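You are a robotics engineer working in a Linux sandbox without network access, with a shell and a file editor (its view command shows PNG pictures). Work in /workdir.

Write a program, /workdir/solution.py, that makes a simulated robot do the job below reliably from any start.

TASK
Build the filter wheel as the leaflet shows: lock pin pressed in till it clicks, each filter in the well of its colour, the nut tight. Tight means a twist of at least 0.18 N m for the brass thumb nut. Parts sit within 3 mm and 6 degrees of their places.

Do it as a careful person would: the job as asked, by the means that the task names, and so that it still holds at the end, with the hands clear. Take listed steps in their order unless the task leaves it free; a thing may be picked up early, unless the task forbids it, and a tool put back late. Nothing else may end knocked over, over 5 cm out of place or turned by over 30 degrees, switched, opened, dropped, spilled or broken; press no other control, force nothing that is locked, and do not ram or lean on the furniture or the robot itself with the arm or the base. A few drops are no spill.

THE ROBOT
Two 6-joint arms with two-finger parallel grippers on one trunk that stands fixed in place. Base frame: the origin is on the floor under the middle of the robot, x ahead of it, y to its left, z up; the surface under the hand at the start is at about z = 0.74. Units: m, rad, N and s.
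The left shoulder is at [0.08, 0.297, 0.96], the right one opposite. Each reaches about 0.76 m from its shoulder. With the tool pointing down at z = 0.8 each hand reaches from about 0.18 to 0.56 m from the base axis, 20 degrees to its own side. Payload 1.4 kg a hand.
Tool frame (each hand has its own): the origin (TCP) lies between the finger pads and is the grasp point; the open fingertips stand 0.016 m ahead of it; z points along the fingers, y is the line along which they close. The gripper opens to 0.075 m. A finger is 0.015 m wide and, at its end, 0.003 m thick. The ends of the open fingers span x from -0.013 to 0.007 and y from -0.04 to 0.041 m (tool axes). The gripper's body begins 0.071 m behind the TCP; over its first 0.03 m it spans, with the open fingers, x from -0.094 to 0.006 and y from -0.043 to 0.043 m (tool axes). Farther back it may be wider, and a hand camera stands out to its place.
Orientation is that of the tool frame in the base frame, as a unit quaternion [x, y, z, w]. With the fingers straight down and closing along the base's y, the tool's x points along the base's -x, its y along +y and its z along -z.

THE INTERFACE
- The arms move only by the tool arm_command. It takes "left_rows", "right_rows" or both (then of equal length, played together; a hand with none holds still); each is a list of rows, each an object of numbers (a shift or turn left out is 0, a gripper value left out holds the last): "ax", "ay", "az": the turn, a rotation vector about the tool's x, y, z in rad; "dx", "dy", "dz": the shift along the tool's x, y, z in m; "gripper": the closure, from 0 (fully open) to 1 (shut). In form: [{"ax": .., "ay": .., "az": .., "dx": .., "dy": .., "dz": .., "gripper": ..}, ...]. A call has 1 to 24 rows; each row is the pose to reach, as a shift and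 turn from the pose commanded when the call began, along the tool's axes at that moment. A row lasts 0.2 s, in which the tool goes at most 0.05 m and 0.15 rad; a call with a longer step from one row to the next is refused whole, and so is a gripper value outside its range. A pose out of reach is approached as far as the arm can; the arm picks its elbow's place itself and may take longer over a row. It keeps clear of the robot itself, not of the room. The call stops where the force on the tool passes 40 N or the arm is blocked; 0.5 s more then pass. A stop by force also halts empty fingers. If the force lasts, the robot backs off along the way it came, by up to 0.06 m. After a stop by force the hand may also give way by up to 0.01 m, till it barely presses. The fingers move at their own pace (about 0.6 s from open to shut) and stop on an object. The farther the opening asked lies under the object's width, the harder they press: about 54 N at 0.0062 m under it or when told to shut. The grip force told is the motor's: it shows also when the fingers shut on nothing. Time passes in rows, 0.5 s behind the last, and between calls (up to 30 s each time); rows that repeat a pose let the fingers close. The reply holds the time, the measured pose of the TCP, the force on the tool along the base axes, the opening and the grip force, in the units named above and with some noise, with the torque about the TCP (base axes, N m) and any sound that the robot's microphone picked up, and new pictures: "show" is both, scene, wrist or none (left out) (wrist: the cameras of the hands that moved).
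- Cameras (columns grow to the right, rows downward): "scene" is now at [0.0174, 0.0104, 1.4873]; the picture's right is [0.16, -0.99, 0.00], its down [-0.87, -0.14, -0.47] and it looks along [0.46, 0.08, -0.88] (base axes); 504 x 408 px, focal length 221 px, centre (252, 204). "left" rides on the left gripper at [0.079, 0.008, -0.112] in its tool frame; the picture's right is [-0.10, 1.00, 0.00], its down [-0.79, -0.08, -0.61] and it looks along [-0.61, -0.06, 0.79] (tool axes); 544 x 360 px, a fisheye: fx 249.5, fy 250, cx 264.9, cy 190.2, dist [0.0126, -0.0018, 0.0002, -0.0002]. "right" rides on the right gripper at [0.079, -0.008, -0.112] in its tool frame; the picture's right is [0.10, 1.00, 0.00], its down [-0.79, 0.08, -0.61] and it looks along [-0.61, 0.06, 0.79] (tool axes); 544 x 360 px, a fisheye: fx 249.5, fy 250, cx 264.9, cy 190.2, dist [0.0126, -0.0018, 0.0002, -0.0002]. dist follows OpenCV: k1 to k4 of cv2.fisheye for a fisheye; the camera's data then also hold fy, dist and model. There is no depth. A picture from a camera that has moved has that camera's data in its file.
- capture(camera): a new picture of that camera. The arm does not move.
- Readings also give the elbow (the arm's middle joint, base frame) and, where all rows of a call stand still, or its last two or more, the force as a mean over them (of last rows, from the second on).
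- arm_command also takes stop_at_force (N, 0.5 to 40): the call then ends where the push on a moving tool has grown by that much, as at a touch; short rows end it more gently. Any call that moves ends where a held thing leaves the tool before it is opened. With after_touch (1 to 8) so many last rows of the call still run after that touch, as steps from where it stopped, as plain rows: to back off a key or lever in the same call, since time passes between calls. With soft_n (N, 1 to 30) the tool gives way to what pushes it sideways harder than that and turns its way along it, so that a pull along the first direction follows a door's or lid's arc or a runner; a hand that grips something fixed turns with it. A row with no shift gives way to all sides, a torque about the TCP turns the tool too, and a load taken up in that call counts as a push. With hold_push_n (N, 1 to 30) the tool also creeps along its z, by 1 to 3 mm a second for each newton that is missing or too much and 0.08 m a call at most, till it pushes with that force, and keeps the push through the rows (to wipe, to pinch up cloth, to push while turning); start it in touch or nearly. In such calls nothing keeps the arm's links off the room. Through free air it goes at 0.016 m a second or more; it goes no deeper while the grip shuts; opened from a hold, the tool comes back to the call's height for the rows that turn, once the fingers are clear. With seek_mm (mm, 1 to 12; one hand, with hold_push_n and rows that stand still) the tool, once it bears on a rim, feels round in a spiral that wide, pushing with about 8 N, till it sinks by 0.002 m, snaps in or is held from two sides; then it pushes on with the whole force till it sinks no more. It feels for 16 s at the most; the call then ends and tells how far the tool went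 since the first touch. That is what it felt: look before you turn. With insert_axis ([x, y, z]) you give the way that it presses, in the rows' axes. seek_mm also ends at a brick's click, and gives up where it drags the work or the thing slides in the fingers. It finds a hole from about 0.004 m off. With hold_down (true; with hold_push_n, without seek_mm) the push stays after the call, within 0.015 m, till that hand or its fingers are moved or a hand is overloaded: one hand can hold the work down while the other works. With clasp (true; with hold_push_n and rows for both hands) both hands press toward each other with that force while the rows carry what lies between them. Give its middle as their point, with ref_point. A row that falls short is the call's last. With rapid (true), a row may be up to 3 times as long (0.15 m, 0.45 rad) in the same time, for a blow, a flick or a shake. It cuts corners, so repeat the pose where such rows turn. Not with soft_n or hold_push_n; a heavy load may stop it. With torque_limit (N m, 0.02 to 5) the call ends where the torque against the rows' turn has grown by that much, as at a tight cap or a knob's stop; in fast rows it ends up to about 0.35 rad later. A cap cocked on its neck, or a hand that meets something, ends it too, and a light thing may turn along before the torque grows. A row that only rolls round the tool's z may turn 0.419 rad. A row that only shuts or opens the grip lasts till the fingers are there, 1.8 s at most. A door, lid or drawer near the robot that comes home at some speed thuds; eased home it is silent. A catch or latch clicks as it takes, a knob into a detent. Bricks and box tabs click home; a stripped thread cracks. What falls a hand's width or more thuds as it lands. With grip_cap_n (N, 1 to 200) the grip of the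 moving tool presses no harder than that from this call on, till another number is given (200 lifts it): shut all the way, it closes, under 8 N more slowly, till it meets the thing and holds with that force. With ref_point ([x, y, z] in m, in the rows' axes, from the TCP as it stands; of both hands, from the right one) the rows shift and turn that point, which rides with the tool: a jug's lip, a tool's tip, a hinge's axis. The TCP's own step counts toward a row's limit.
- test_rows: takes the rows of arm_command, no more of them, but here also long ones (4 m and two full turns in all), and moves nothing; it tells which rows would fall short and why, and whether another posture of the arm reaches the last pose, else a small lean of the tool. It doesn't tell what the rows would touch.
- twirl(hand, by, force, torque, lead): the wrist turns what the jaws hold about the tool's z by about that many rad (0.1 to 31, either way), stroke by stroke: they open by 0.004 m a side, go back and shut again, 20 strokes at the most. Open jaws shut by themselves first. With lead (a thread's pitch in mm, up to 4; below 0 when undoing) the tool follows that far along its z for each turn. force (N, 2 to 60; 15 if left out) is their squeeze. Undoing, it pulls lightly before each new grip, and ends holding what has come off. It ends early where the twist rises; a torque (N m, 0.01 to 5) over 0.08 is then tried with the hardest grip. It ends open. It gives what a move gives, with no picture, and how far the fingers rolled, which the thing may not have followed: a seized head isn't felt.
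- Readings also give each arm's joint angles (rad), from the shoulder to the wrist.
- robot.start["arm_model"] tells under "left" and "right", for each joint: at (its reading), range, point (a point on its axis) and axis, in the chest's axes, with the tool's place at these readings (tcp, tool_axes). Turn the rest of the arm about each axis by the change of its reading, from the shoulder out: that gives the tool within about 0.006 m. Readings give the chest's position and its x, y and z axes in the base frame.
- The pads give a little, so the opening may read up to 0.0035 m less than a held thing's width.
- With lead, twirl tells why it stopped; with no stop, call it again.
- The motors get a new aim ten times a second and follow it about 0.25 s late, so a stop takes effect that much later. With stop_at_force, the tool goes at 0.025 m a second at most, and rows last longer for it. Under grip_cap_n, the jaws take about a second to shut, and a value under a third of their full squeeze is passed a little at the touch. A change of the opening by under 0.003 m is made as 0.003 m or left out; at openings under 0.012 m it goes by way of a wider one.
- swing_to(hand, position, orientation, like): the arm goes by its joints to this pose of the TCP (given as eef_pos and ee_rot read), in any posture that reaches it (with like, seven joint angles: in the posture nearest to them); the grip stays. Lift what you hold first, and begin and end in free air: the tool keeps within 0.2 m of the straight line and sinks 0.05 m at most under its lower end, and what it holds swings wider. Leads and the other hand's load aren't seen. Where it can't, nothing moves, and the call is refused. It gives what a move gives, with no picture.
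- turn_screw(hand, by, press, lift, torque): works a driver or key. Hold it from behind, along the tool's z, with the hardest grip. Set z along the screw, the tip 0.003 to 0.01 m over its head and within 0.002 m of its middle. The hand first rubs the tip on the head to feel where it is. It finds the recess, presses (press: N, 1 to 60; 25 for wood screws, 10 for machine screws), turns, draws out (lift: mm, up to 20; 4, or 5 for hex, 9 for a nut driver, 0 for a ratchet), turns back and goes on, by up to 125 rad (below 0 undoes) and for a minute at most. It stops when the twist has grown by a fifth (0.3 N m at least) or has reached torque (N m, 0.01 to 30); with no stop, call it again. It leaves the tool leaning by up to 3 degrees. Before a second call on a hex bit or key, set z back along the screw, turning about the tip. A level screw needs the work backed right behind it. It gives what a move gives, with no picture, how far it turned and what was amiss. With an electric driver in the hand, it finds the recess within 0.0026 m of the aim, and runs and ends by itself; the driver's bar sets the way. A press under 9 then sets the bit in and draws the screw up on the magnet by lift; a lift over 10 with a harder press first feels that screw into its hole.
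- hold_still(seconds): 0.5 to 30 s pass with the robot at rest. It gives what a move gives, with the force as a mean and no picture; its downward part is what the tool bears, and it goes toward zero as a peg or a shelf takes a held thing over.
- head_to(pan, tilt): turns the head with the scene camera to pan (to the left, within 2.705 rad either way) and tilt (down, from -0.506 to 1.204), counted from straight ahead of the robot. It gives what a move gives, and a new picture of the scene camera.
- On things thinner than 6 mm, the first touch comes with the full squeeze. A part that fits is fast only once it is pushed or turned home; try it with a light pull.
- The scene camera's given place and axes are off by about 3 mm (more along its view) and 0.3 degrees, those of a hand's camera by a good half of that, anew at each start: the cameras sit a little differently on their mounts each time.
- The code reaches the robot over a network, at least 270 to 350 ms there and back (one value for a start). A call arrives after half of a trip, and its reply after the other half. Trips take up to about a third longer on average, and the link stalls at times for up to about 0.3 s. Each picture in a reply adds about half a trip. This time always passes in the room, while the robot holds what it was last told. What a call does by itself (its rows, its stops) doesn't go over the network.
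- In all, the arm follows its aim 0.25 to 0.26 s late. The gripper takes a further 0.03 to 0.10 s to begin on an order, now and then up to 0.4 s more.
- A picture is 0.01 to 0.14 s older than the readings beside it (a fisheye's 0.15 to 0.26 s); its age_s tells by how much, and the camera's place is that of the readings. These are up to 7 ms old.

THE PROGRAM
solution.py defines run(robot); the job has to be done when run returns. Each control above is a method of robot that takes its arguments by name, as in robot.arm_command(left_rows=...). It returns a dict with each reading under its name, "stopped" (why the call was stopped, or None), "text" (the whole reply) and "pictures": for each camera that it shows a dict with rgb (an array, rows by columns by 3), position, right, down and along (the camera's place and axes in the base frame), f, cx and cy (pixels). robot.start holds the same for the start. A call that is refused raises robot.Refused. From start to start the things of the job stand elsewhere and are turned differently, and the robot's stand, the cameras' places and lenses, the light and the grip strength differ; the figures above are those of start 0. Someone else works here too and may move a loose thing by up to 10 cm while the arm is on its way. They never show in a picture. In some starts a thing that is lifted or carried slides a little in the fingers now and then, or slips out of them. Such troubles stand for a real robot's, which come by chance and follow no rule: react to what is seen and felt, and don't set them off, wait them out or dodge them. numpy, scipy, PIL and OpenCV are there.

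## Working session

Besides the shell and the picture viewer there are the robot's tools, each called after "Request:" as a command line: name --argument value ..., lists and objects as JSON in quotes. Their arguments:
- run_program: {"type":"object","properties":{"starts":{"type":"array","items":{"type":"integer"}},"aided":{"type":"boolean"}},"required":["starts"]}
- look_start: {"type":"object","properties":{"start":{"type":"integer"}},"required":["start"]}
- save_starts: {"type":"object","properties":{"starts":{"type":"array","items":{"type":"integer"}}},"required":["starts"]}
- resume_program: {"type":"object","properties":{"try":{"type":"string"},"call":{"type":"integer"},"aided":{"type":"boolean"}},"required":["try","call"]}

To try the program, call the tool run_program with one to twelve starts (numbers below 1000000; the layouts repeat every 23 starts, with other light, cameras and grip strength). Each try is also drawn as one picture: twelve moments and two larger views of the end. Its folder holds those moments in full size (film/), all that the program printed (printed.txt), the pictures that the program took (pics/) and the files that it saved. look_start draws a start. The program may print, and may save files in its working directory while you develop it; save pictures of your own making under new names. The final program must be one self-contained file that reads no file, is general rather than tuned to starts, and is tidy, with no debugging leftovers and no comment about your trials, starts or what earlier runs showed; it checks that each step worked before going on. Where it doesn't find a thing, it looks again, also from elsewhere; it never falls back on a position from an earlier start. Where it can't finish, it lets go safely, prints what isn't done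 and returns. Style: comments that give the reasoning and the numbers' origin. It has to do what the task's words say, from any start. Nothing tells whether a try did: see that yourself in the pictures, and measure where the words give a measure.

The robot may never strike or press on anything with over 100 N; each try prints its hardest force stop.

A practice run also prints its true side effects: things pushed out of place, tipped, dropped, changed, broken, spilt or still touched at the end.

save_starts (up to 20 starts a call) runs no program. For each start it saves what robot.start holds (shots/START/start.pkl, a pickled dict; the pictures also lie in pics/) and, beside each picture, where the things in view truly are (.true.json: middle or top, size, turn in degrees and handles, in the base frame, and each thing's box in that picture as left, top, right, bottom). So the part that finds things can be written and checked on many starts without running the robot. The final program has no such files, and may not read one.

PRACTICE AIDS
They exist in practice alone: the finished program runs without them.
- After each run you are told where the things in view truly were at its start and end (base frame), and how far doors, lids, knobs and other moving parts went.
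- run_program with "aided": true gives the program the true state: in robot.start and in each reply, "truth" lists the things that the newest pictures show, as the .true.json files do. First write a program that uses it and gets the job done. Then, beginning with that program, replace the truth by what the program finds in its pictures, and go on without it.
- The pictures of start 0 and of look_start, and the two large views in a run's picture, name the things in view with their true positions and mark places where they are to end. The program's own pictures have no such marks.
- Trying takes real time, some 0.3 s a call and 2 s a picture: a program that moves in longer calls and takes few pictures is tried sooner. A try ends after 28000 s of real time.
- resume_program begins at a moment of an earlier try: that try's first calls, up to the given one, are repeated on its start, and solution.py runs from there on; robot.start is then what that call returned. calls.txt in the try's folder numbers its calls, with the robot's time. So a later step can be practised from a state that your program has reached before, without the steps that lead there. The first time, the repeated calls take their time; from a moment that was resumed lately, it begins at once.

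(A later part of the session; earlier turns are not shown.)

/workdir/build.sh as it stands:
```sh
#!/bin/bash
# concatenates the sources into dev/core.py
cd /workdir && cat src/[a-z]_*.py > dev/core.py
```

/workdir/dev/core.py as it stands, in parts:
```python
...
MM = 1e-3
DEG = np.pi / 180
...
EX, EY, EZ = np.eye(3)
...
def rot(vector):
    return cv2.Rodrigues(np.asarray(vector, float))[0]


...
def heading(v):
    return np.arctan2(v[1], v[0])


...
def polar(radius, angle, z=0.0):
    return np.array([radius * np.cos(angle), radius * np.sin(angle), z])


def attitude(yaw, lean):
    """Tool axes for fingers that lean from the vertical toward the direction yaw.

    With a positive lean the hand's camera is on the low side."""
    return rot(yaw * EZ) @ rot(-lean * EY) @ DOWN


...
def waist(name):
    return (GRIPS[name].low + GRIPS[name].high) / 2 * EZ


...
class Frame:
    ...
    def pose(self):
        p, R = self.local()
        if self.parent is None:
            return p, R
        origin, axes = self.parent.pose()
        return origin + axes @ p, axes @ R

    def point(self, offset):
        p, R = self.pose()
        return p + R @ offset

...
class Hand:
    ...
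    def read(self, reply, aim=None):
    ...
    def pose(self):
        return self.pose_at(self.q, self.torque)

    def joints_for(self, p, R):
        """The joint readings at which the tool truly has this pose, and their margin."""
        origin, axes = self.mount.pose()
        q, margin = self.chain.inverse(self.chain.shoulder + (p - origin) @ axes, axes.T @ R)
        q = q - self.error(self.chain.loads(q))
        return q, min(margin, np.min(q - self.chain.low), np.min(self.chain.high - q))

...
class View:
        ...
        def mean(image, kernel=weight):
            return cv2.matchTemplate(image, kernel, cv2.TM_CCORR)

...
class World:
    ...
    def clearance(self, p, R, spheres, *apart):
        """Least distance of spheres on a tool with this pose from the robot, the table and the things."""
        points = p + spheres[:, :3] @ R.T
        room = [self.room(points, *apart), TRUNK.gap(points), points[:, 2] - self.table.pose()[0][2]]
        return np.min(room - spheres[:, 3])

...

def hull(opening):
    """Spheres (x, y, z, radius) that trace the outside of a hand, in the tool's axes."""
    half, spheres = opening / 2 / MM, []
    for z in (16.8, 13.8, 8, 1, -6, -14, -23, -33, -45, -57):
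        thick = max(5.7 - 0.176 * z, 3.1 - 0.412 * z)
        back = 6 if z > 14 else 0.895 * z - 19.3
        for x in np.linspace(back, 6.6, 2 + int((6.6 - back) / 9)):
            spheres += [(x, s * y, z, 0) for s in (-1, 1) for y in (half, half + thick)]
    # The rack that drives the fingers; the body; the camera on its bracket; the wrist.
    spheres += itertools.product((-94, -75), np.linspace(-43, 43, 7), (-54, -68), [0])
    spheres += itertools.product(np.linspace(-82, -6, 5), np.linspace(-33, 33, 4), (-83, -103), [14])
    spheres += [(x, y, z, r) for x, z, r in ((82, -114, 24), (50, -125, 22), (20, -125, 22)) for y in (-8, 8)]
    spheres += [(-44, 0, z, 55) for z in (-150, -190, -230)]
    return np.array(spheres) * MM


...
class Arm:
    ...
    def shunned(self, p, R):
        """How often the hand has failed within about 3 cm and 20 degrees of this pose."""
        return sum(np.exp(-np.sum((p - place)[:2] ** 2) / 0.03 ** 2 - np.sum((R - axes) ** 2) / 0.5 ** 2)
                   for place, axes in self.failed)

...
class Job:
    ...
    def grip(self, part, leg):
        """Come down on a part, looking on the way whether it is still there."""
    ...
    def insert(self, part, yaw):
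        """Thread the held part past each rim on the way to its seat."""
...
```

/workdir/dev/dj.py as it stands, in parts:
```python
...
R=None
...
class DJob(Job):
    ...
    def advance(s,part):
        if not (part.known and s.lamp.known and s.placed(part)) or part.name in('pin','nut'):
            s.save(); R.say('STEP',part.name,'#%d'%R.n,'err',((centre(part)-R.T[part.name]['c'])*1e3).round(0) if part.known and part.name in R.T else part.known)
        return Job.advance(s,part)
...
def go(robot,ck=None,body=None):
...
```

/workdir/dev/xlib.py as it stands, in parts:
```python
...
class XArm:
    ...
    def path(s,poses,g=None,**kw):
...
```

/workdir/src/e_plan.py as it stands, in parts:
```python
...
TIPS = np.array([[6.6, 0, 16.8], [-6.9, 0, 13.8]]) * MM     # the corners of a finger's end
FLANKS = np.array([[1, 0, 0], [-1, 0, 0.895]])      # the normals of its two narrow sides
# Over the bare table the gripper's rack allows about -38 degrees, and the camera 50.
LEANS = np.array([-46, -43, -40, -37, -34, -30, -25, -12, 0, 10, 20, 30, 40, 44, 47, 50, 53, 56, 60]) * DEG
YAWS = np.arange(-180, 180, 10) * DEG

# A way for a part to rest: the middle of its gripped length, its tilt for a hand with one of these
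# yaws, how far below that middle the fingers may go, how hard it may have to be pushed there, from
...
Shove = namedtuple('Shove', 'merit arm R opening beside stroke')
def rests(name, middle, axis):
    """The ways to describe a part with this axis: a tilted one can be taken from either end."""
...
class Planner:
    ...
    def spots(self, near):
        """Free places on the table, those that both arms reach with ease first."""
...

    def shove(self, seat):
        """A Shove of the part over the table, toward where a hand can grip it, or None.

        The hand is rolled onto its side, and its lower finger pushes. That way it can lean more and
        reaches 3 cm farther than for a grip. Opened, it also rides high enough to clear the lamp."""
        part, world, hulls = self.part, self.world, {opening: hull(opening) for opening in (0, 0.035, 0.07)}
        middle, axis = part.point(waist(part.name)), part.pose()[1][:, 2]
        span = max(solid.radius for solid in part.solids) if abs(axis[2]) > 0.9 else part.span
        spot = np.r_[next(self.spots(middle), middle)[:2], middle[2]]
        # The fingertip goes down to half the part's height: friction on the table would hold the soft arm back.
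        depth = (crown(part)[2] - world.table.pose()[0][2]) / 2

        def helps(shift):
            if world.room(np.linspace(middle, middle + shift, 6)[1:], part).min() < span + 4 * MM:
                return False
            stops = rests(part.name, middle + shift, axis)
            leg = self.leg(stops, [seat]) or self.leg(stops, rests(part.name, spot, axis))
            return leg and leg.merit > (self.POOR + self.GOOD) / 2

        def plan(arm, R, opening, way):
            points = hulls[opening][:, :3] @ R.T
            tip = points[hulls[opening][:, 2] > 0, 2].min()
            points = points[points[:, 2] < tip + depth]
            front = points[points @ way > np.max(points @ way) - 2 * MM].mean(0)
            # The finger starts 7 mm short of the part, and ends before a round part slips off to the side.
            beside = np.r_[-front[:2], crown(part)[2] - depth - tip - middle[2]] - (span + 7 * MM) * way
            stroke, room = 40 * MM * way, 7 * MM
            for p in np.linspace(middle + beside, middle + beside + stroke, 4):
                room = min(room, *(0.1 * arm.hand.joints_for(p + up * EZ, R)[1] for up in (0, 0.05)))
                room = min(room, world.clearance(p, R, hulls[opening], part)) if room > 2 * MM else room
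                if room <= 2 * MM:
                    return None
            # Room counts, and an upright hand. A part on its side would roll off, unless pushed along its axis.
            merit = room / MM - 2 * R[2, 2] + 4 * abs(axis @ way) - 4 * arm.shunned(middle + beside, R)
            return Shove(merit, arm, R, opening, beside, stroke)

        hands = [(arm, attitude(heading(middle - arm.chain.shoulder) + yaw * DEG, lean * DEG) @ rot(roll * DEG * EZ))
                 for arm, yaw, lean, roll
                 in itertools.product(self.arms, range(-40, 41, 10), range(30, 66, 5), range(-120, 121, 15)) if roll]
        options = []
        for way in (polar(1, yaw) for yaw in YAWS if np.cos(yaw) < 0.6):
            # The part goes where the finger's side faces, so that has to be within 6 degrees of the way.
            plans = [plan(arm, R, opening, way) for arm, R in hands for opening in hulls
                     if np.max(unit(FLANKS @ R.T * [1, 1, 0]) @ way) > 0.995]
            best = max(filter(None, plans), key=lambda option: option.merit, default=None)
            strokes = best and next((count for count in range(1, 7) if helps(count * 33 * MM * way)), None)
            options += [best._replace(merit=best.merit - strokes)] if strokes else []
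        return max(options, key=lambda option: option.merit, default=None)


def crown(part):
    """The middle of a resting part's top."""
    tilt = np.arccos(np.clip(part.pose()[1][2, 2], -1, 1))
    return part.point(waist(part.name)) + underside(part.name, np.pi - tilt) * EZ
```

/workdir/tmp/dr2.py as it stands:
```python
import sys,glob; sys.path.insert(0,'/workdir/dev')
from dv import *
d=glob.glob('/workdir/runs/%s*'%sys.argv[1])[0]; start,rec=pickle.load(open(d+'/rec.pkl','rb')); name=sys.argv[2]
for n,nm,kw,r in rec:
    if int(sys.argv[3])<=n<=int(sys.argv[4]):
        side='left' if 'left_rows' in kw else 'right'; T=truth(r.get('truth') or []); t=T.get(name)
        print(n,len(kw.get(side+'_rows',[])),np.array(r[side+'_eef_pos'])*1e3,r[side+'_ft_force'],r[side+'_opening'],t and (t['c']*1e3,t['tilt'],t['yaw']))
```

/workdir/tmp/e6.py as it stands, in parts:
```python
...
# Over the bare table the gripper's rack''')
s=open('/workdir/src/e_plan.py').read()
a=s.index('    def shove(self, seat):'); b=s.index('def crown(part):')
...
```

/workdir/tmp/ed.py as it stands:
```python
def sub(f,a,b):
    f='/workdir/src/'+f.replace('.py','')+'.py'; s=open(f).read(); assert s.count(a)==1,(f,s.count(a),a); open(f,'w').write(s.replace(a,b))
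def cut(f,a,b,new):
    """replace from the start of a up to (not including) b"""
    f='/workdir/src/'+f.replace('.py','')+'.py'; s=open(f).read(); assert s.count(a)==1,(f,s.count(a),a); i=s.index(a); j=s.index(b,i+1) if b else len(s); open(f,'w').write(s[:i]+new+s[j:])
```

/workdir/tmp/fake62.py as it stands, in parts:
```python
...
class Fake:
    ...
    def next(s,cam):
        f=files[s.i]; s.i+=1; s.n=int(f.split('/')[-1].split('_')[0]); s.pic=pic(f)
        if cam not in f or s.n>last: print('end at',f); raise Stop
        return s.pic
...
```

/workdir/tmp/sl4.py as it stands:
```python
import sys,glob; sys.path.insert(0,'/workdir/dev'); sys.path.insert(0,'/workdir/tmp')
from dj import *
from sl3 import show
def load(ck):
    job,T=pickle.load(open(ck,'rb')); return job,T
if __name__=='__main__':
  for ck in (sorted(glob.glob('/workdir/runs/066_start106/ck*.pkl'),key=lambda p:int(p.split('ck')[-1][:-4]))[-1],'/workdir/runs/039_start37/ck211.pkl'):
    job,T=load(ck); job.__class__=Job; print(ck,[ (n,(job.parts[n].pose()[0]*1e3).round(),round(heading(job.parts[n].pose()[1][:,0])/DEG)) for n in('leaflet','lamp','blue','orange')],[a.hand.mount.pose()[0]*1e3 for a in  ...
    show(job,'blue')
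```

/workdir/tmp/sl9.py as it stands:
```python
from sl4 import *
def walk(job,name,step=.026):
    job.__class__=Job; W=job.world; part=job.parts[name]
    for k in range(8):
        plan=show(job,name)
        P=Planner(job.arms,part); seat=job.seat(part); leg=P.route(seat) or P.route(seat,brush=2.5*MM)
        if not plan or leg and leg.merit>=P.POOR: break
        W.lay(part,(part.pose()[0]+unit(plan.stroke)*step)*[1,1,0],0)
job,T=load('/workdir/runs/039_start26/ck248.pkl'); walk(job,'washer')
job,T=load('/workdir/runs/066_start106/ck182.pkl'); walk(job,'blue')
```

```bash
cd /workdir; grep -n "def slide\|Slide" tmp/sol_065.py; awk '/def slide/,/^def crown|    def bring/' tmp/sol_065.py | head -150; python tmp/dr2.py 070 washer 300 330
```

```text
1309:Slide = namedtuple('Slide', 'arm R touch force stroke shift')
1463:    def slide(self, seat):
1464:        """A Slide by which the shut fingers move a part to where a hand can grip it, or None.
1493:            return Slide(arm, R, -front - (radius + 7 * MM) * way - depth * EZ, 0, 47 * MM * way, shift)
1500:            return Slide(arm, R, -0.45 * radius * unit(shift), 4, length * unit(shift), shift)
1933:    def slide(self, part, plan):
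    def slide(self, seat):
        """A Slide by which the shut fingers move a part to where a hand can grip it, or None.

        They push it from behind if they get there. Else a fingertip on its top draws it, which
        skids. Rolled so that the camera is at its side, a hand reaches 3 cm farther and clears more."""
        name, world, spheres = self.part.name, self.world, hull(0)
        middle, axis = self.part.point(waist(name)), self.part.pose()[1][:, 2]
        top, span = crown(self.part), max(solid.radius for solid in self.part.solids)
        spot = np.r_[next(self.spots(middle), middle)[:2], middle[2]]

        def room(arm, R, at):
            p = top + at - R @ lowest(spheres, R)
            reach = 0.1 * min(arm.hand.joints_for(p + up * EZ, R)[1] for up in (0, 0.04))
            return min(reach, world.clearance(p, R, spheres, self.part)) if reach > 2 * MM else -1

        def helps(shift):
            if world.room(np.linspace(middle, middle + shift, 6)[1:], self.part).min() < span + 4 * MM:
                return False
            stops = rests(name, middle + shift, axis)
            leg = self.leg(stops, [seat]) or self.leg(stops, rests(name, spot, axis))
            return leg and leg.merit > self.GOOD

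        def push(arm, R, shift):
            # The fingers stay off the table: friction there would hold the soft arm back.
            way, depth = unit(shift), (top[2] - world.table.pose()[0][2]) / 2
            points = (spheres[:, :3] - lowest(spheres, R)) @ R.T
            points = points[points[:, 2] < depth] * [1, 1, 0]
            front = points[points @ way > np.max(points @ way) - 2 * MM].mean(0)
            radius = GRIPS[name].width / 2 if abs(axis[2]) > 0.9 else self.part.span
            # They start 7 mm short of the part. After some 40 mm a round part slips off to the side.
            return Slide(arm, R, -front - (radius + 7 * MM) * way - depth * EZ, 0, 47 * MM * way, shift)

        def draw(arm, R, shift):
            # A part tips once the finger is nearer its front edge than the part is tall. So the
            # finger starts behind the middle, and stops 3 mm short of there even if it skids.
            radius = GRIPS[name].width / 2 * abs(axis[2])
            length = np.clip(1.45 * radius - GRIPS[name].high - 3 * MM, 6 * MM, 14 * MM)
            return Slide(arm, R, -0.45 * radius * unit(shift), 4, length * unit(shift), shift)

        def merit(plan):
            arm, R, touch, force, _, shift = plan
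            least = min(room(arm, R, touch + share * shift) for share in np.linspace(0, 1.2, 7))
            # The more upright a drawing finger, the better: beyond about 45 degrees its pad no longer touches.
            lean = np.arccos(-R[2, 2]) / DEG if force else 0
            return min(least / MM, 7) - 0.3 * lean - 4 * arm.shunned(top, R) if least > 2 * MM else -np.inf

        ways = [(arm, attitude(heading(top - arm.chain.shoulder) + yaw * DEG, lean * DEG) @ rot(roll * DEG * EZ))
                for arm, yaw, lean, roll
                in itertools.product(self.arms, range(-30, 31, 10), range(18, 59, 5), range(-120, 121, 30))]
        ways = [way for way in ways if room(*way, 0) > 0]
        for move, length in itertools.product((push, draw), (0.04, 0.07, 0.1, 0.14)) if ways else ():
            shifts = filter(helps, (polar(length, yaw) for yaw in YAWS[::2] if np.cos(yaw) < 0.6))
            best = max((move(*way, shift) for shift in shifts for way in ways), key=merit, default=None)
            if best and np.isfinite(merit(best)):
                return best
        return None


def crown(part):
    def slide(self, part, plan):
        """Move a part over the table, stroke by stroke, for as long as it comes along."""
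        self.use(plan.arm)
        way, goal = unit(plan.shift), crown(part) + plan.shift
        for _ in range(12 if plan.force else 1):
            before = crown(part)
            self.stroke(part, plan)
            if (crown(part) - before) @ way < plan.stroke @ way / 6:
                plan.arm.failed.append((before, plan.R))
                return
            if (goal - crown(part)) @ way < 3 * MM:
                return

    def bring(self, part):
300 3 [ 733.7 -193.3  798.5] [0.6, -0.7, -1.0] 0.0 (array([ 746., -215.,  745.]), 0, -45.0)
301 5 [ 732.5 -193.4  822.9] [-5.4, -1.5, -0.5] 0.0 (array([ 746., -215.,  745.]), 0, -45.0)
302 24 [ 743.1 -232.1  836.6] [-4.4, -0.2, 0.1] 0.0 (array([ 746., -215.,  745.]), 0, -45.0)
303 5 [ 750.8 -241.7  837.4] [1.5, 0.5, 0.4] 0.0 (array([ 746., -215.,  745.]), 0, -45.0)
304 6 [ 750.5 -242.9  818. ] [-1.3, 1.3, 0.9] 0.0 (array([ 746., -215.,  745.]), 0, -45.0)
305 7 [ 749.1 -244.4  791.7] [-3.5, 0.6, 0.7] 0.0 (array([ 746., -215.,  745.]), 0, -45.0)
306 14 [ 750.  -246.1  761.5] [-1.3, 0.2, 0.1] 0.0 (array([ 746., -215.,  745.]), 0, -45.0)
307 11 [ 735.  -208.2  757.6] [-4.6, 0.6, 1.4] 0.0 (array([ 745., -185.,  745.]), 0, -49.0)
308 6 [ 733.7 -208.8  800.3] [0.4, 0.2, 0.2] 0.0 (array([ 745., -185.,  745.]), 0, -49.0)
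309 3 [ 734.2 -208.5  801.8] [1.6, -0.5, -0.2] 0.0 (array([ 745., -185.,  745.]), 0, -49.0)
310 5 [ 732.9 -208.3  826.8] [0.6, 0.0, -0.8] 0.0 (array([ 745., -185.,  745.]), 0, -49.0)
311 24 [ 735.3 -166.8  836.3] [-1.3, -0.4, 0.5] 0.0 (array([ 745., -185.,  745.]), 0, -49.0)
312 5 [ 740.4 -158.   834.1] [-2.4, -1.0, 1.3] 0.0 (array([ 745., -185.,  745.]), 0, -49.0)
313 6 [ 741.4 -157.5  816.1] [-0.6, -0.3, 0.9] 0.0 (array([ 745., -185.,  745.]), 0, -49.0)
314 7 [ 741.2 -157.6  788.9] [-2.6, 0.0, 0.8] 0.0 (array([ 745., -185.,  745.]), 0, -49.0)
315 14 [ 741.6 -155.7  758.2] [-1.3, -0.3, 0.0] 0.0 (array([ 745., -185.,  745.]), 0, -49.0)
316 11 [ 734.4 -195.2  756.2] [-1.1, -0.3, 0.7] 0.0 (array([ 749., -215.,  745.]), 0, -42.0)
317 6 [ 734.4 -195.7  800.2] [-3.7, -0.6, 0.2] 0.0 (array([ 749., -215.,  745.]), 0, -42.0)
318 3 [ 734.4 -194.8  800.6] [1.7, 0.3, 0.2] 0.0 (array([ 749., -215.,  745.]), 0, -42.0)
319 5 [ 732.8 -194.   823.3] [-0.5, -0.1, -1.4] 0.0 (array([ 749., -215.,  745.]), 0, -42.0)
320 24 [ 755.9 -237.2  837.9] [-5.9, -0.6, 0.7] 0.0 (array([ 749., -215.,  745.]), 0, -42.0)
321 2 [ 757.1 -239.5  838.2] [0.1, 0.6, 1.2] 0.0 (array([ 749., -215.,  745.]), 0, -42.0)
322 6 [ 757.5 -239.3  822.7] [0.0, 0.0, 0.0] 0.0 (array([ 749., -215.,  745.]), 0, -42.0)
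323 7 [ 755.8 -240.7  792.1] [-3.2, -0.3, 1.3] 0.0 (array([ 749., -215.,  745.]), 0, -42.0)
324 15 [ 755.2 -244.2  756.4] [-0.6, 0.7, 0.7] 0.0 (array([ 749., -215.,  745.]), 0, -42.0)
325 11 [ 735.1 -209.6  756.7] [5.0, 1.0, -1.8] 0.0 (array([ 748., -187.,  745.]), 0, -54.0)
326 6 [ 735.2 -209.7  800.8] [2.3, 0.7, -0.6] 0.0 (array([ 748., -187.,  745.]), 0, -54.0)
327 3 [ 735.2 -209.7  800.6] [1.1, -0.1, -0.1] 0.0 (array([ 748., -187.,  745.]), 0, -54.0)
328 6 [ 734.4 -209.6  836. ] [-1.1, 0.0, 0.2] 0.0 (array([ 748., -187.,  745.]), 0, -54.0)
329 24 [ 760.5 -173.7  846. ] [-6.5, -2.2, 0.1] 0.035 (array([ 748., -187.,  745.]), 0, -54.0)
330 6 [ 761.4 -173.2  828.8] [0.6, 0.0, 0.3] 0.035 (array([ 748., -187.,  745.]), 0, -54.0)
```

```bash
cd /workdir; cat tmp/sheet.py; grep -n "def hand_shape" -A32 src/*.py | head -60; ls runs/070_start26/pics | head -40; grep -n "def attitude" -A8 src/*.py
```

```text
import sys,glob,cv2,numpy as np
# sheet.py RUN first last [step] : contact sheet of pictures numbered first..last
rows=[]
a=sys.argv[1:]
while a:
    run,lo,hi=a[:3]; a=a[3:]
    fs=sorted(glob.glob('/workdir/runs/%s/pics/*.png'%run),key=lambda p:int(p.split('/')[-1].split('_')[0]))
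    fs=[f for f in fs if int(lo)<=int(f.split('/')[-1].split('_')[0])<=int(hi)]
    for f in fs:
        im=cv2.imread(f); im=im[60:300,70:430] if 'scene' in f else im[40:340,45:495]
        im=cv2.resize(im,(258,172),interpolation=cv2.INTER_AREA); cv2.putText(im,run.split('start')[1]+' '+f.split('/')[-1][:-4],(3,12),0,.42,(0,255,255),1); rows.append(im)
    while len(rows)%6: rows.append(0*rows[0])
cv2.imwrite('/workdir/tmp/a.png',np.vstack([np.hstack(rows[i:i+6]) for i in range(0,len(rows),6)]))
src/b_shapes.py:200:def hand_shape(opening):
src/b_shapes.py-201-    """The two wedge fingers and the gripper's body, in the tool's axes."""
src/b_shapes.py-202-    solids, half = [], opening / 2 / MM
src/b_shapes.py-203-    for s in (-1, 1):
src/b_shapes.py-204-        common = [(1, 0, 0, 6.6), (0, -s, 0, -half), (0, 0, 1, 16.8), (0, 0, -1, 75),
src/b_shapes.py-205-                  (-1, 0, 0.895, 19.3), (0, s, 0, half + 24)]
src/b_shapes.py-206-        corners = [(-34, 1.1, -16.5), (-6.9, -0.5, 13.8), (6, 0, 16.85), (6.6, 2.7, 17.1),
src/b_shapes.py-207-                   (6.65, 7.67, -11.2), (6.8, 20.4, -42)]
src/b_shapes.py-208-        corners = [(x, s * (half + y), z) for x, y, z in corners]
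src/b_shapes.py-209-        outline = [(a, b, out, 0) for a, b, out in
src/b_shapes.py-210-                   zip(corners, corners[1:], [(0, -s, 0), (0, -s, 0), EZ, (0, s, 0), (0, s, 0)])]
src/b_shapes.py-211-        middle = (-30, s * (half + 10), -35)
src/b_shapes.py-212-        solids += [Block(DARK, common + [(0, s, 0.176, half + 5.7)], middle, 70, outline),
src/b_shapes.py-213-                   Block(DARK, common + [(0, s, 0.412, half + 3.1)], middle, 70)]
src/b_shapes.py-214-    # The body is marked as of unknown colour, which masks it in the pictures.
src/b_shapes.py-215-    return solids + [box((np.nan,) * 3, (-94, -max(half + 30, 55), -200), (9, max(half + 30, 55), -57))]
src/b_shapes.py-216-
299_left.json
299_left.png
306_right.json
306_right.png
307_right.json
307_right.png
311_right.json
311_right.png
316_right.json
316_right.png
317_right.json
317_right.png
321_right.json
321_right.png
325_right.json
325_right.png
326_right.json
326_right.png
330_right.json
330_right.png
334_right.json
334_right.png
335_right.json
335_right.png
339_right.json
339_right.png
342_right.json
342_right.png
343_right.json
343_right.png
348_right.json
348_right.png
351_right.json
351_right.png
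352_right.json
352_right.png
356_right.json
356_right.png
361_right.json
361_right.png
src/a_geom.py:68:def attitude(yaw, lean):
src/a_geom.py-69-    """Tool axes for fingers that lean from the vertical toward the direction yaw.
src/a_geom.py-70-
src/a_geom.py-71-    With a positive lean the hand's camera is on the low side."""
src/a_geom.py-72-    return rot(yaw * EZ) @ rot(-lean * EY) @ DOWN
src/a_geom.py-73-
src/a_geom.py-74-
src/a_geom.py-75-class Lens:
src/a_geom.py-76-    """Pinhole or OpenCV fisheye projection, in the camera's axes."""
```

```bash
cd /workdir/tmp; cat > sl10.py <<'EOF'
from sl4 import *
def dense(opening):
    half,pts=opening/2/MM,[]
    for z in np.arange(16.8,-15,-1):
        thick=max(5.7-.176*z,3.1-.412*z); back=max(.895*z-19.3,(z-15.4)/.236)
        for x in np.linspace(back,6.6,2+int((6.6-back)/9)):
            pts+=[(x,s*y,z) for s in(-1,1) for y in(half,half+thick)]
    return np.array(pts)*MM
def fronts(R,op,way,depth=.005,span=.018):
    h=hull(op); p=h[:,:3]@R.T; tip=p[h[:,2]>0,2].min(); p=p[p[:,2]<tip+depth]; old=p[p@way>np.max(p@way)-2*MM].mean(0)
    p=dense(op)@R.T; p=p[p[:,2]<tip+depth]; new=p[p@way>np.max(p@way)-.5*MM].mean(0)
    # frictionless push with the old placement
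    c=np.r_[(old+(span+.007)*way)[:2]]; c0=c.copy()
    for s in np.arange(0,.04,.0002):
        d=c-(p[:,:2]+s*way[:2]); n=np.linalg.norm(d,axis=1); k=n.argmin()
        if n[k]<span: c=c+d[k]/n[k]*(span-n[k])
    return (new-old)*1e3,(c-c0)*1e3
for op,lean,yaw,roll,d,seen in((0,60,11,60,120,(-9,32)),(.07,65,13,-45,-100,(4,-28)),(0,55,11,-60,-100,(3,-30)),(0,60,11,-60,-100,(4,-28))):
    print(fronts(attitude(yaw*DEG,lean*DEG)@rot(roll*DEG*EZ),op,polar(1,d*DEG)),seen)
EOF
OMP_NUM_THREADS=1 python sl10.py; grep -n "washer" ../src/b_shapes.py
```

```text
(array([-10.35,  -4.12,   1.81]), array([-16.4 ,  29.54])) (-9, 32)
(array([-3.23, -0.47,  1.22]), array([ -6.96, -32.37])) (4, -28)
(array([-6.48, -0.15,  1.72]), array([ -4.53, -33.31])) (3, -30)
(array([-11.59,  -0.  ,   1.73]), array([ -4.67, -33.35])) (4, -28)
13:PALE = ('diffuser', 'washer')
168:    'washer': [Tube(WHITE, 17.85, 0, 10, bore=3.4, edges='top bore')],
181:    pin=(14, 14, 34, 17, 0.05), keeper=(39, 2, 14, 3.5, 0.2), washer=(35.7, 0, 10, 1, 0.25),
183:TWINS = [('collar', 'nut'), ('diffuser', 'washer'), tuple(TINTS)]     # parts of like shape
```

```bash
cd /workdir; python - <<'EOF'
import sys; sys.path.insert(0,'/workdir/tmp')
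from ed import *
sub('d_arm','''def hull(opening):
    """Spheres (x, y, z, radius) that trace the outside of a hand, in the tool's axes."""
    half, spheres = opening / 2 / MM, []
    for z in (16.8, 13.8, 8, 1, -6, -14, -23, -33, -45, -57):
        thick = max(5.7 - 0.176 * z, 3.1 - 0.412 * z)
        back = 6 if z > 14 else 0.895 * z - 19.3
        for x in np.linspace(back, 6.6, 2 + int((6.6 - back) / 9)):
            spheres += [(x, s * y, z, 0) for s in (-1, 1) for y in (half, half + thick)]
''','''def finger_points(opening, levels):
    """Points around the two fingers at these z of the tool's axes; levels and points are in mm."""
    half, points = opening / 2 / MM, []
    for z in levels:
        thick = max(5.7 - 0.176 * z, 3.1 - 0.412 * z)
        back = max(0.895 * z - 19.3, 4.3 * z - 66.2)
        for x in np.linspace(back, 6.6, 2 + int((6.6 - back) / 9)):
            points += [(x, s * y, z) for s in (-1, 1) for y in (half, half + thick)]
    return points


def hull(opening):
    """Spheres (x, y, z, radius) that trace the outside of a hand, in the tool's axes."""
    spheres = [(*point, 0) for point in finger_points(opening, (16.8, 13.8, 8, 1, -6, -14, -23, -33, -45, -57))]
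''')
s=open('src/e_plan.py').read()
a=s.index('    def shove(self, seat):'); b=s.index('def crown(part):')
new='''    def shove(self, seat):
        """A Shove of the part over the table, toward where a hand can grip it, or None.

        The hand is rolled onto its side, and its lower finger pushes. That way it can lean more and
        reaches 3 cm farther than for a grip. Opened, it also rides high enough to clear the lamp."""
        part, world = self.part, self.world
        middle, axis = part.point(waist(part.name)), part.pose()[1][:, 2]
        span = max(solid.radius for solid in part.solids) if abs(axis[2]) > 0.9 else part.span
        spot = np.r_[next(self.spots(middle), middle)[:2], middle[2]]
        # The fingertip goes down to half the part's height: friction on the table would hold the soft arm back.
        top = crown(part)[2]
        depth = (top - world.table.pose()[0][2]) / 2

        def helps(shift):
            if world.room(np.linspace(middle, middle + shift, 6)[1:], part).min() < span + 4 * MM:
                return False
            stops = rests(part.name, middle + shift, axis)
            leg = self.leg(stops, [seat]) or self.leg(stops, rests(part.name, spot, axis))
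            return leg and leg.merit > self.GOOD

        def plan(way, arm, R, opening, spheres, points):
            # The finger's foremost point makes for the part's middle, from 7 mm short of its rim.
            front = points[points @ way > np.max(points @ way) - 0.5 * MM].mean(0)
            beside = np.r_[-front[:2], top - depth - points[:, 2].min() - middle[2]] - (span + 7 * MM) * way
            stroke, room = 40 * MM * way, 7 * MM     # any farther, and a round part slips off to the side
            for p in np.linspace(middle + beside, middle + beside + stroke, 4):
                room = min(room, *(0.1 * arm.hand.joints_for(p + up * EZ, R)[1] for up in (0, 0.05)))
                room = min(room, world.clearance(p, R, spheres, part)) if room > 2 * MM else room
                if room <= 2 * MM:
                    return None
            # Room counts, and an upright hand. A part on its side would roll off, unless pushed along its axis.
            merit = room / MM - 2 * R[2, 2] + 4 * abs(axis @ way) - 4 * arm.shunned(middle + beside, R)
            return Shove(merit, arm, R, opening, beside, stroke)

        hands = []
        for opening in (0, 0.035, 0.07):
            spheres, tips = hull(opening), np.array(finger_points(opening, np.arange(16.8, -20, -1))) * MM
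            for arm, yaw, lean, roll in itertools.product(self.arms, range(-40, 41, 10), range(30, 66, 5), ROLLS):
                R = attitude(heading(middle - arm.chain.shoulder) + yaw * DEG, lean * DEG) @ rot(roll * EZ)
                points = tips @ R.T
                if arm.hand.joints_for(middle - points[points[:, 2].argmin()] - span * R[:, 2], R)[1] > 0:
                    hands.append((arm, R, opening, spheres, points[points[:, 2] < points[:, 2].min() + depth]))
        options = []
        for way in (polar(1, yaw) for yaw in YAWS if np.cos(yaw) < 0.6):
            best = max(filter(None, (plan(way, *hand) for hand in hands)), key=lambda one: one.merit, default=None)
            strokes = best and next((count for count in range(1, 6) if helps(count * 33 * MM * way)), None)
            options += [best._replace(merit=best.merit - strokes)] if strokes else []
        return max(options, key=lambda option: option.merit, default=None)


'''
s=s[:a]+new+s[b:]
s=s.replace("FLANKS = np.array([[1, 0, 0], [-1, 0, 0.895]])      # the normals of its two narrow sides\n","")
s=s.replace("YAWS = np.arange(-180, 180, 10) * DEG\n","YAWS = np.arange(-180, 180, 10) * DEG\nROLLS = np.array([-120, -90, -60, -30, 30, 60, 90, 120]) * DEG\n")
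open('src/e_plan.py','w').write(s)
EOF
./build.sh; cd tmp; OMP_NUM_THREADS=1 timeout 570 python sl9.py
```

```text
washer [ 759. -159.] leg None right open 0 merit 2.8 lean 60 yaw 1 roll 60 beside [-4. 27. 14.] stroke [-14. -38.   0.] 2s 46s
washer [ 750. -183.] leg None right open 0 merit 5.3 lean 50 yaw -10 roll 90 beside [ 12. -25.  13.] stroke [-26.  31.   0.] 2s 60s
washer [ 733. -164.] leg 1.13  16s 0s
blue [670.   0.] leg None right open 70 merit 7.3 lean 50 yaw 26 roll 90 beside [ 12. -24.  40.] stroke [ 0. 40.  0.] 2s 76s
blue [670.  26.] leg 1.15  15s 0s
```

```bash
cd /workdir; cat > solution.py <<'EOF'
import sys; sys.path.insert(0,'/workdir/dev')
from dj import *
def body(job,R):
    part=job.parts['washer']
    for _ in range(7):
        if 'washer' not in job.done: job.advance(part)
def run(robot):
    go(robot,ck='/workdir/runs/039_start26/ck248.pkl',body=body)
EOF
```

```text
(no output)
```

Request:
resume_program --try "039_start26" --call 248 --aided true

```text
start 26: the program ran to its end; ended at 1152 s after 56 calls; force stops 0; side effects: none; picture: runs/071_start26/film.png
truly, at the start (base frame, m): filter viewer lamp middle [0.529, 0.069, 0.792], turned -84.0 degrees; opal diffuser middle [0.463, 0.498, 0.746], turned -121.0 degrees; brass collar middle [0.421, 0.294, 0.747], turned 22.0 degrees; filter turret middle [0.581, 0.322, 0.757], turned 103.0 degrees; red filter cell middle [0.41, -0.203, 0.748], turned -71.0 degrees; orange filter cell middle [0.567, -0.267, 0.748], turned 70.0 degrees; yellow filter cell middle [0.396, -0.015, 0.748], turned 12.0 degrees; green filter cell middle [0.467, -0.371, 0.748], turned -11.0 degrees; blue filter cell middle [0.682, -0.007, 0.748], turned 61.0 degrees; purple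 filter cell middle [0.533, -0.177, 0.748], turned 178.0 degrees; keeper ring middle [0.448, -0.105, 0.747], turned -89.0 degrees; thick washer middle [0.757, -0.159, 0.745], turned -62.0 degrees; brass thumb nut middle [0.675, -0.098, 0.747], turned -96.0 degrees; lock pin middle [0.384, 0.157, 0.747], turned -121.0 degrees; pin holder middle [0.425, 0.425, 0.75], turned -90.0 degrees
truly, at the end (base frame, m): filter viewer lamp middle [0.529, 0.069, 0.792], turned -84.0 degrees; filter turret middle [0.53, 0.061, 0.809], turned -84.0 degrees; red filter cell middle [0.477, 0.065, 0.804], turned -51.0 degrees; orange filter cell middle [0.508, 0.024, 0.804], turned 110.0 degrees; yellow filter cell middle [0.56, 0.029, 0.804], turned 22.0 degrees; green filter cell middle [0.581, 0.076, 0.804], turned 28.0 degrees; blue filter cell middle [0.55, 0.118, 0.804], turned 90.0 degrees; purple filter cell middle [0.499, 0.113, 0.804], turned -152.0 degrees; keeper ring middle [0.529, 0.072, 0.819], turned -69.0 degrees; thick washer middle [0.529, 0.071, 0.832], turned -41.0 degrees; brass thumb nut middle [0.675, -0.098, 0.747], turned -96.0 degrees; lock pin middle [0.538, -0.016, 0.798], turned 150.0 degrees; leaflet middle [0.837, 0.141, 0.873], turned -87.0 degrees; pin holder middle [0.425, 0.425, 0.75], turned -90.0 degrees
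ok 12
```

```bash
cd /workdir; cp tmp/sol_065.py solution.py; ./L 071 | head -60
```

```text
STEP washer #248 err [ 2. -0.  1.]
 SLIDE right 0 merit 2.8 [-3.71 26.82 13.57] [-13.68 -37.59   0.  ] lean 60 [ 757. -159.  745.]
  slid #259 [ 3.  -2.7  1. ] [ 753. -172.  745.] 0 shows 0.74
STEP washer #259 err [ 3. -3.  1.]
 SLIDE right 0 merit 4.8 [ 21.46 -14.87  11.04] [-37.59  13.68   0.  ] lean 60 [ 753. -172.  745.]
  slid #267 [ 3.1 -1.1  1. ] [ 744. -163.  745.] 0 shows 0.73
STEP washer #267 err [ 3. -1.  1.]
 SLIDE right 0 merit 5.0 [ 20.3  -14.7   12.15] [-37.59  13.68   0.  ] lean 55 [ 744. -163.  745.]
  slid #275 [ 3.1 -0.   1. ] [ 732. -151.  745.] 0 shows 0.77
STEP washer #275 err [ 3. -0.  1.]
 SLIDE right 0 merit 5.2 [-2.   28.28 14.09] [ -6.95 -39.39   0.  ] lean 45 [ 732. -151.  745.]
  slid #284 [ 2.4 -1.4  1.1] [ 726. -174.  745.] 0 shows 0.86
STEP washer #284 err [ 2. -1.  1.]
 grip right merit 1.2 tilt 0>0 to [0.53 0.07 0.83]
  confirm #289 washer 0.66 shows 0.52 [ 1.8 -0.9  1.1]
  held #292 lean 50 open 34.3 agr 0.73 err [ 2.1 -1.6  1.1] tilt 1 true 0
  above #298 bel [-0.1  0.2 26.1] t0 true [ 0.   0.2 26. ] t0 agr 0.64 lamp 0.82
  lower #299 bel [ 0.6 -0.5  6.9] t0 true [0.  0.2 7. ] t1 agr 0.78 lamp 0.81
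  above #299 bel [ 0.6 -0.5  6.9] t0 true [0.  0.2 7. ] t1 agr 0.78 lamp 0.81
  lower #300 bel [ 0.4 -0.7 -0.4] t0 true [ 0.   0.2 -0. ] t1 agr 0.86 lamp 0.81
  seated washer True 0.56 #303 bel [-0.2 -0.3 -0.4] t0 true [ 0.   0.2 -0. ] t0 agr 0.80 lamp 0.82
END ok done 12 calls 304 real 568 | tur [0.1 0.2 0. ] t0 pin [-0.5  0.1 -0.5] t0 pur [ 0.1  0.8 -0.2] t0 blu [ 0.5  0.  -0.2] t0 gre [ 0.5  0.4 -0.2] t0 yel [-0.   0.6 -0.2] t0 ora [-0.5  0.4 -0.2] t0
```

```bash
cd /workdir; cat > solution.py <<'EOF'
import sys; sys.path.insert(0,'/workdir/dev')
from dj import *
def body(job,R):
    part=job.parts['blue']
    for _ in range(6):
        if 'blue' not in job.done: job.advance(part)
def run(robot):
    go(robot,ck='/workdir/runs/066_start106/ck182.pkl',body=body)
EOF
```

```text
(no output)
```

Request:
resume_program --try "066_start106" --call 182 --aided true

```text
start 106: the program ran to its end; ended at 751 s after 29 calls; force stops 0; side effects: none; picture: runs/072_start106/film.png
truly, at the start (base frame, m): filter viewer lamp middle [0.51, -0.012, 0.792], turned -90.0 degrees; opal diffuser middle [0.438, 0.138, 0.746], turned 25.0 degrees; brass collar middle [0.52, 0.453, 0.747], turned 11.0 degrees; filter turret middle [0.582, 0.254, 0.757], turned 69.0 degrees; red filter cell middle [0.581, -0.202, 0.748], turned 17.0 degrees; orange filter cell middle [0.638, -0.063, 0.748], turned 95.0 degrees; yellow filter cell middle [0.522, -0.241, 0.748], turned 42.0 degrees; green filter cell middle [0.607, -0.34, 0.748], turned -158.0 degrees; blue filter cell middle [0.671, -0.001, 0.748], turned -174.0 degrees; purple filter cell middle [0.38, -0.087, 0.748], turned -174.0 degrees; keeper ring middle [0.416, -0.232, 0.747], turned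 -94.0 degrees; thick washer middle [0.382, -0.324, 0.745], turned 46.0 degrees; brass thumb nut middle [0.548, -0.316, 0.747], turned 57.0 degrees; lock pin middle [0.446, 0.434, 0.747], turned -130.0 degrees; pin holder middle [0.425, 0.325, 0.75], turned -90.0 degrees
truly, at the end (base frame, m): filter viewer lamp middle [0.51, -0.012, 0.792], turned -90.0 degrees; filter turret middle [0.51, -0.021, 0.809], turned -90.0 degrees; red filter cell middle [0.581, -0.202, 0.748], turned 17.0 degrees; orange filter cell middle [0.638, -0.063, 0.748], turned 95.0 degrees; yellow filter cell middle [0.522, -0.241, 0.748], turned 42.0 degrees; green filter cell middle [0.607, -0.34, 0.748], turned -158.0 degrees; blue filter cell middle [0.536, 0.035, 0.804], turned -156.0 degrees; purple filter cell middle [0.484, 0.035, 0.804], turned -154.0 degrees; keeper ring middle [0.416, -0.232, 0.747], turned -94.0 degrees; thick washer middle [0.382, -0.324, 0.745], turned 46.0 degrees; brass thumb nut middle [0.548, -0.316, 0.747], turned 57.0 degrees; lock pin middle [0.51, -0.098, 0.798], turned -67.0 degrees; leaflet middle [0.84, -0.054, 0.873], turned -102.0 degrees; pin holder middle [0.425, 0.325, 0.75], turned -90.0 degrees
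ok 6
```

```bash
cd /workdir; cp tmp/sol_065.py solution.py; ./L 072 | head -60
```

```text
STEP blue #182 err [-1.  1. -1.]
 SLIDE right 0.07 merit 7.3 [ 11.9  -24.46  39.76] [ 0. 40.  0.] lean 50 [671.  -1. 748.]
  slid #190 [-0.6  1.2 -1.2] [671.  29. 748.] 0 shows 0.96
STEP blue #190 err [-1.  1. -1.]
 grip left merit 1.3 tilt 0>0 to [0.54 0.04 0.8 ]
  held #201 lean 50 open 30.4 agr 0.78 err [-0.6  1.3 -1.5] tilt 1 true 0
  above #206 bel [ 0.8  0.1 15.4] t0 true [ 1.   0.  14.8] t2 agr 0.85 lamp 0.78
  lower #207 bel [0.7 0.3 0.6] t1 true [ 1.   0.  -0.2] t2 agr 0.80 lamp 0.73
  seated blue True 0.50 #210 bel [ 0.2 -0.1 -0. ] t0 true [ 0.   0.  -0.2] t0 agr 0.82 lamp 0.81
END ok done 6 calls 211 real 233 | tur [ 1. -0.  0.] t0 pin [ 0.  -0.  -0.5] t0 pur [ 0.  -0.  -0.2] t0 blu [ 0.   0.  -0.2] t0 gre [330.   45.  -56.2] t0 yel [186.  -14.  -56.2] t0 ora [  8.  154.  -
```

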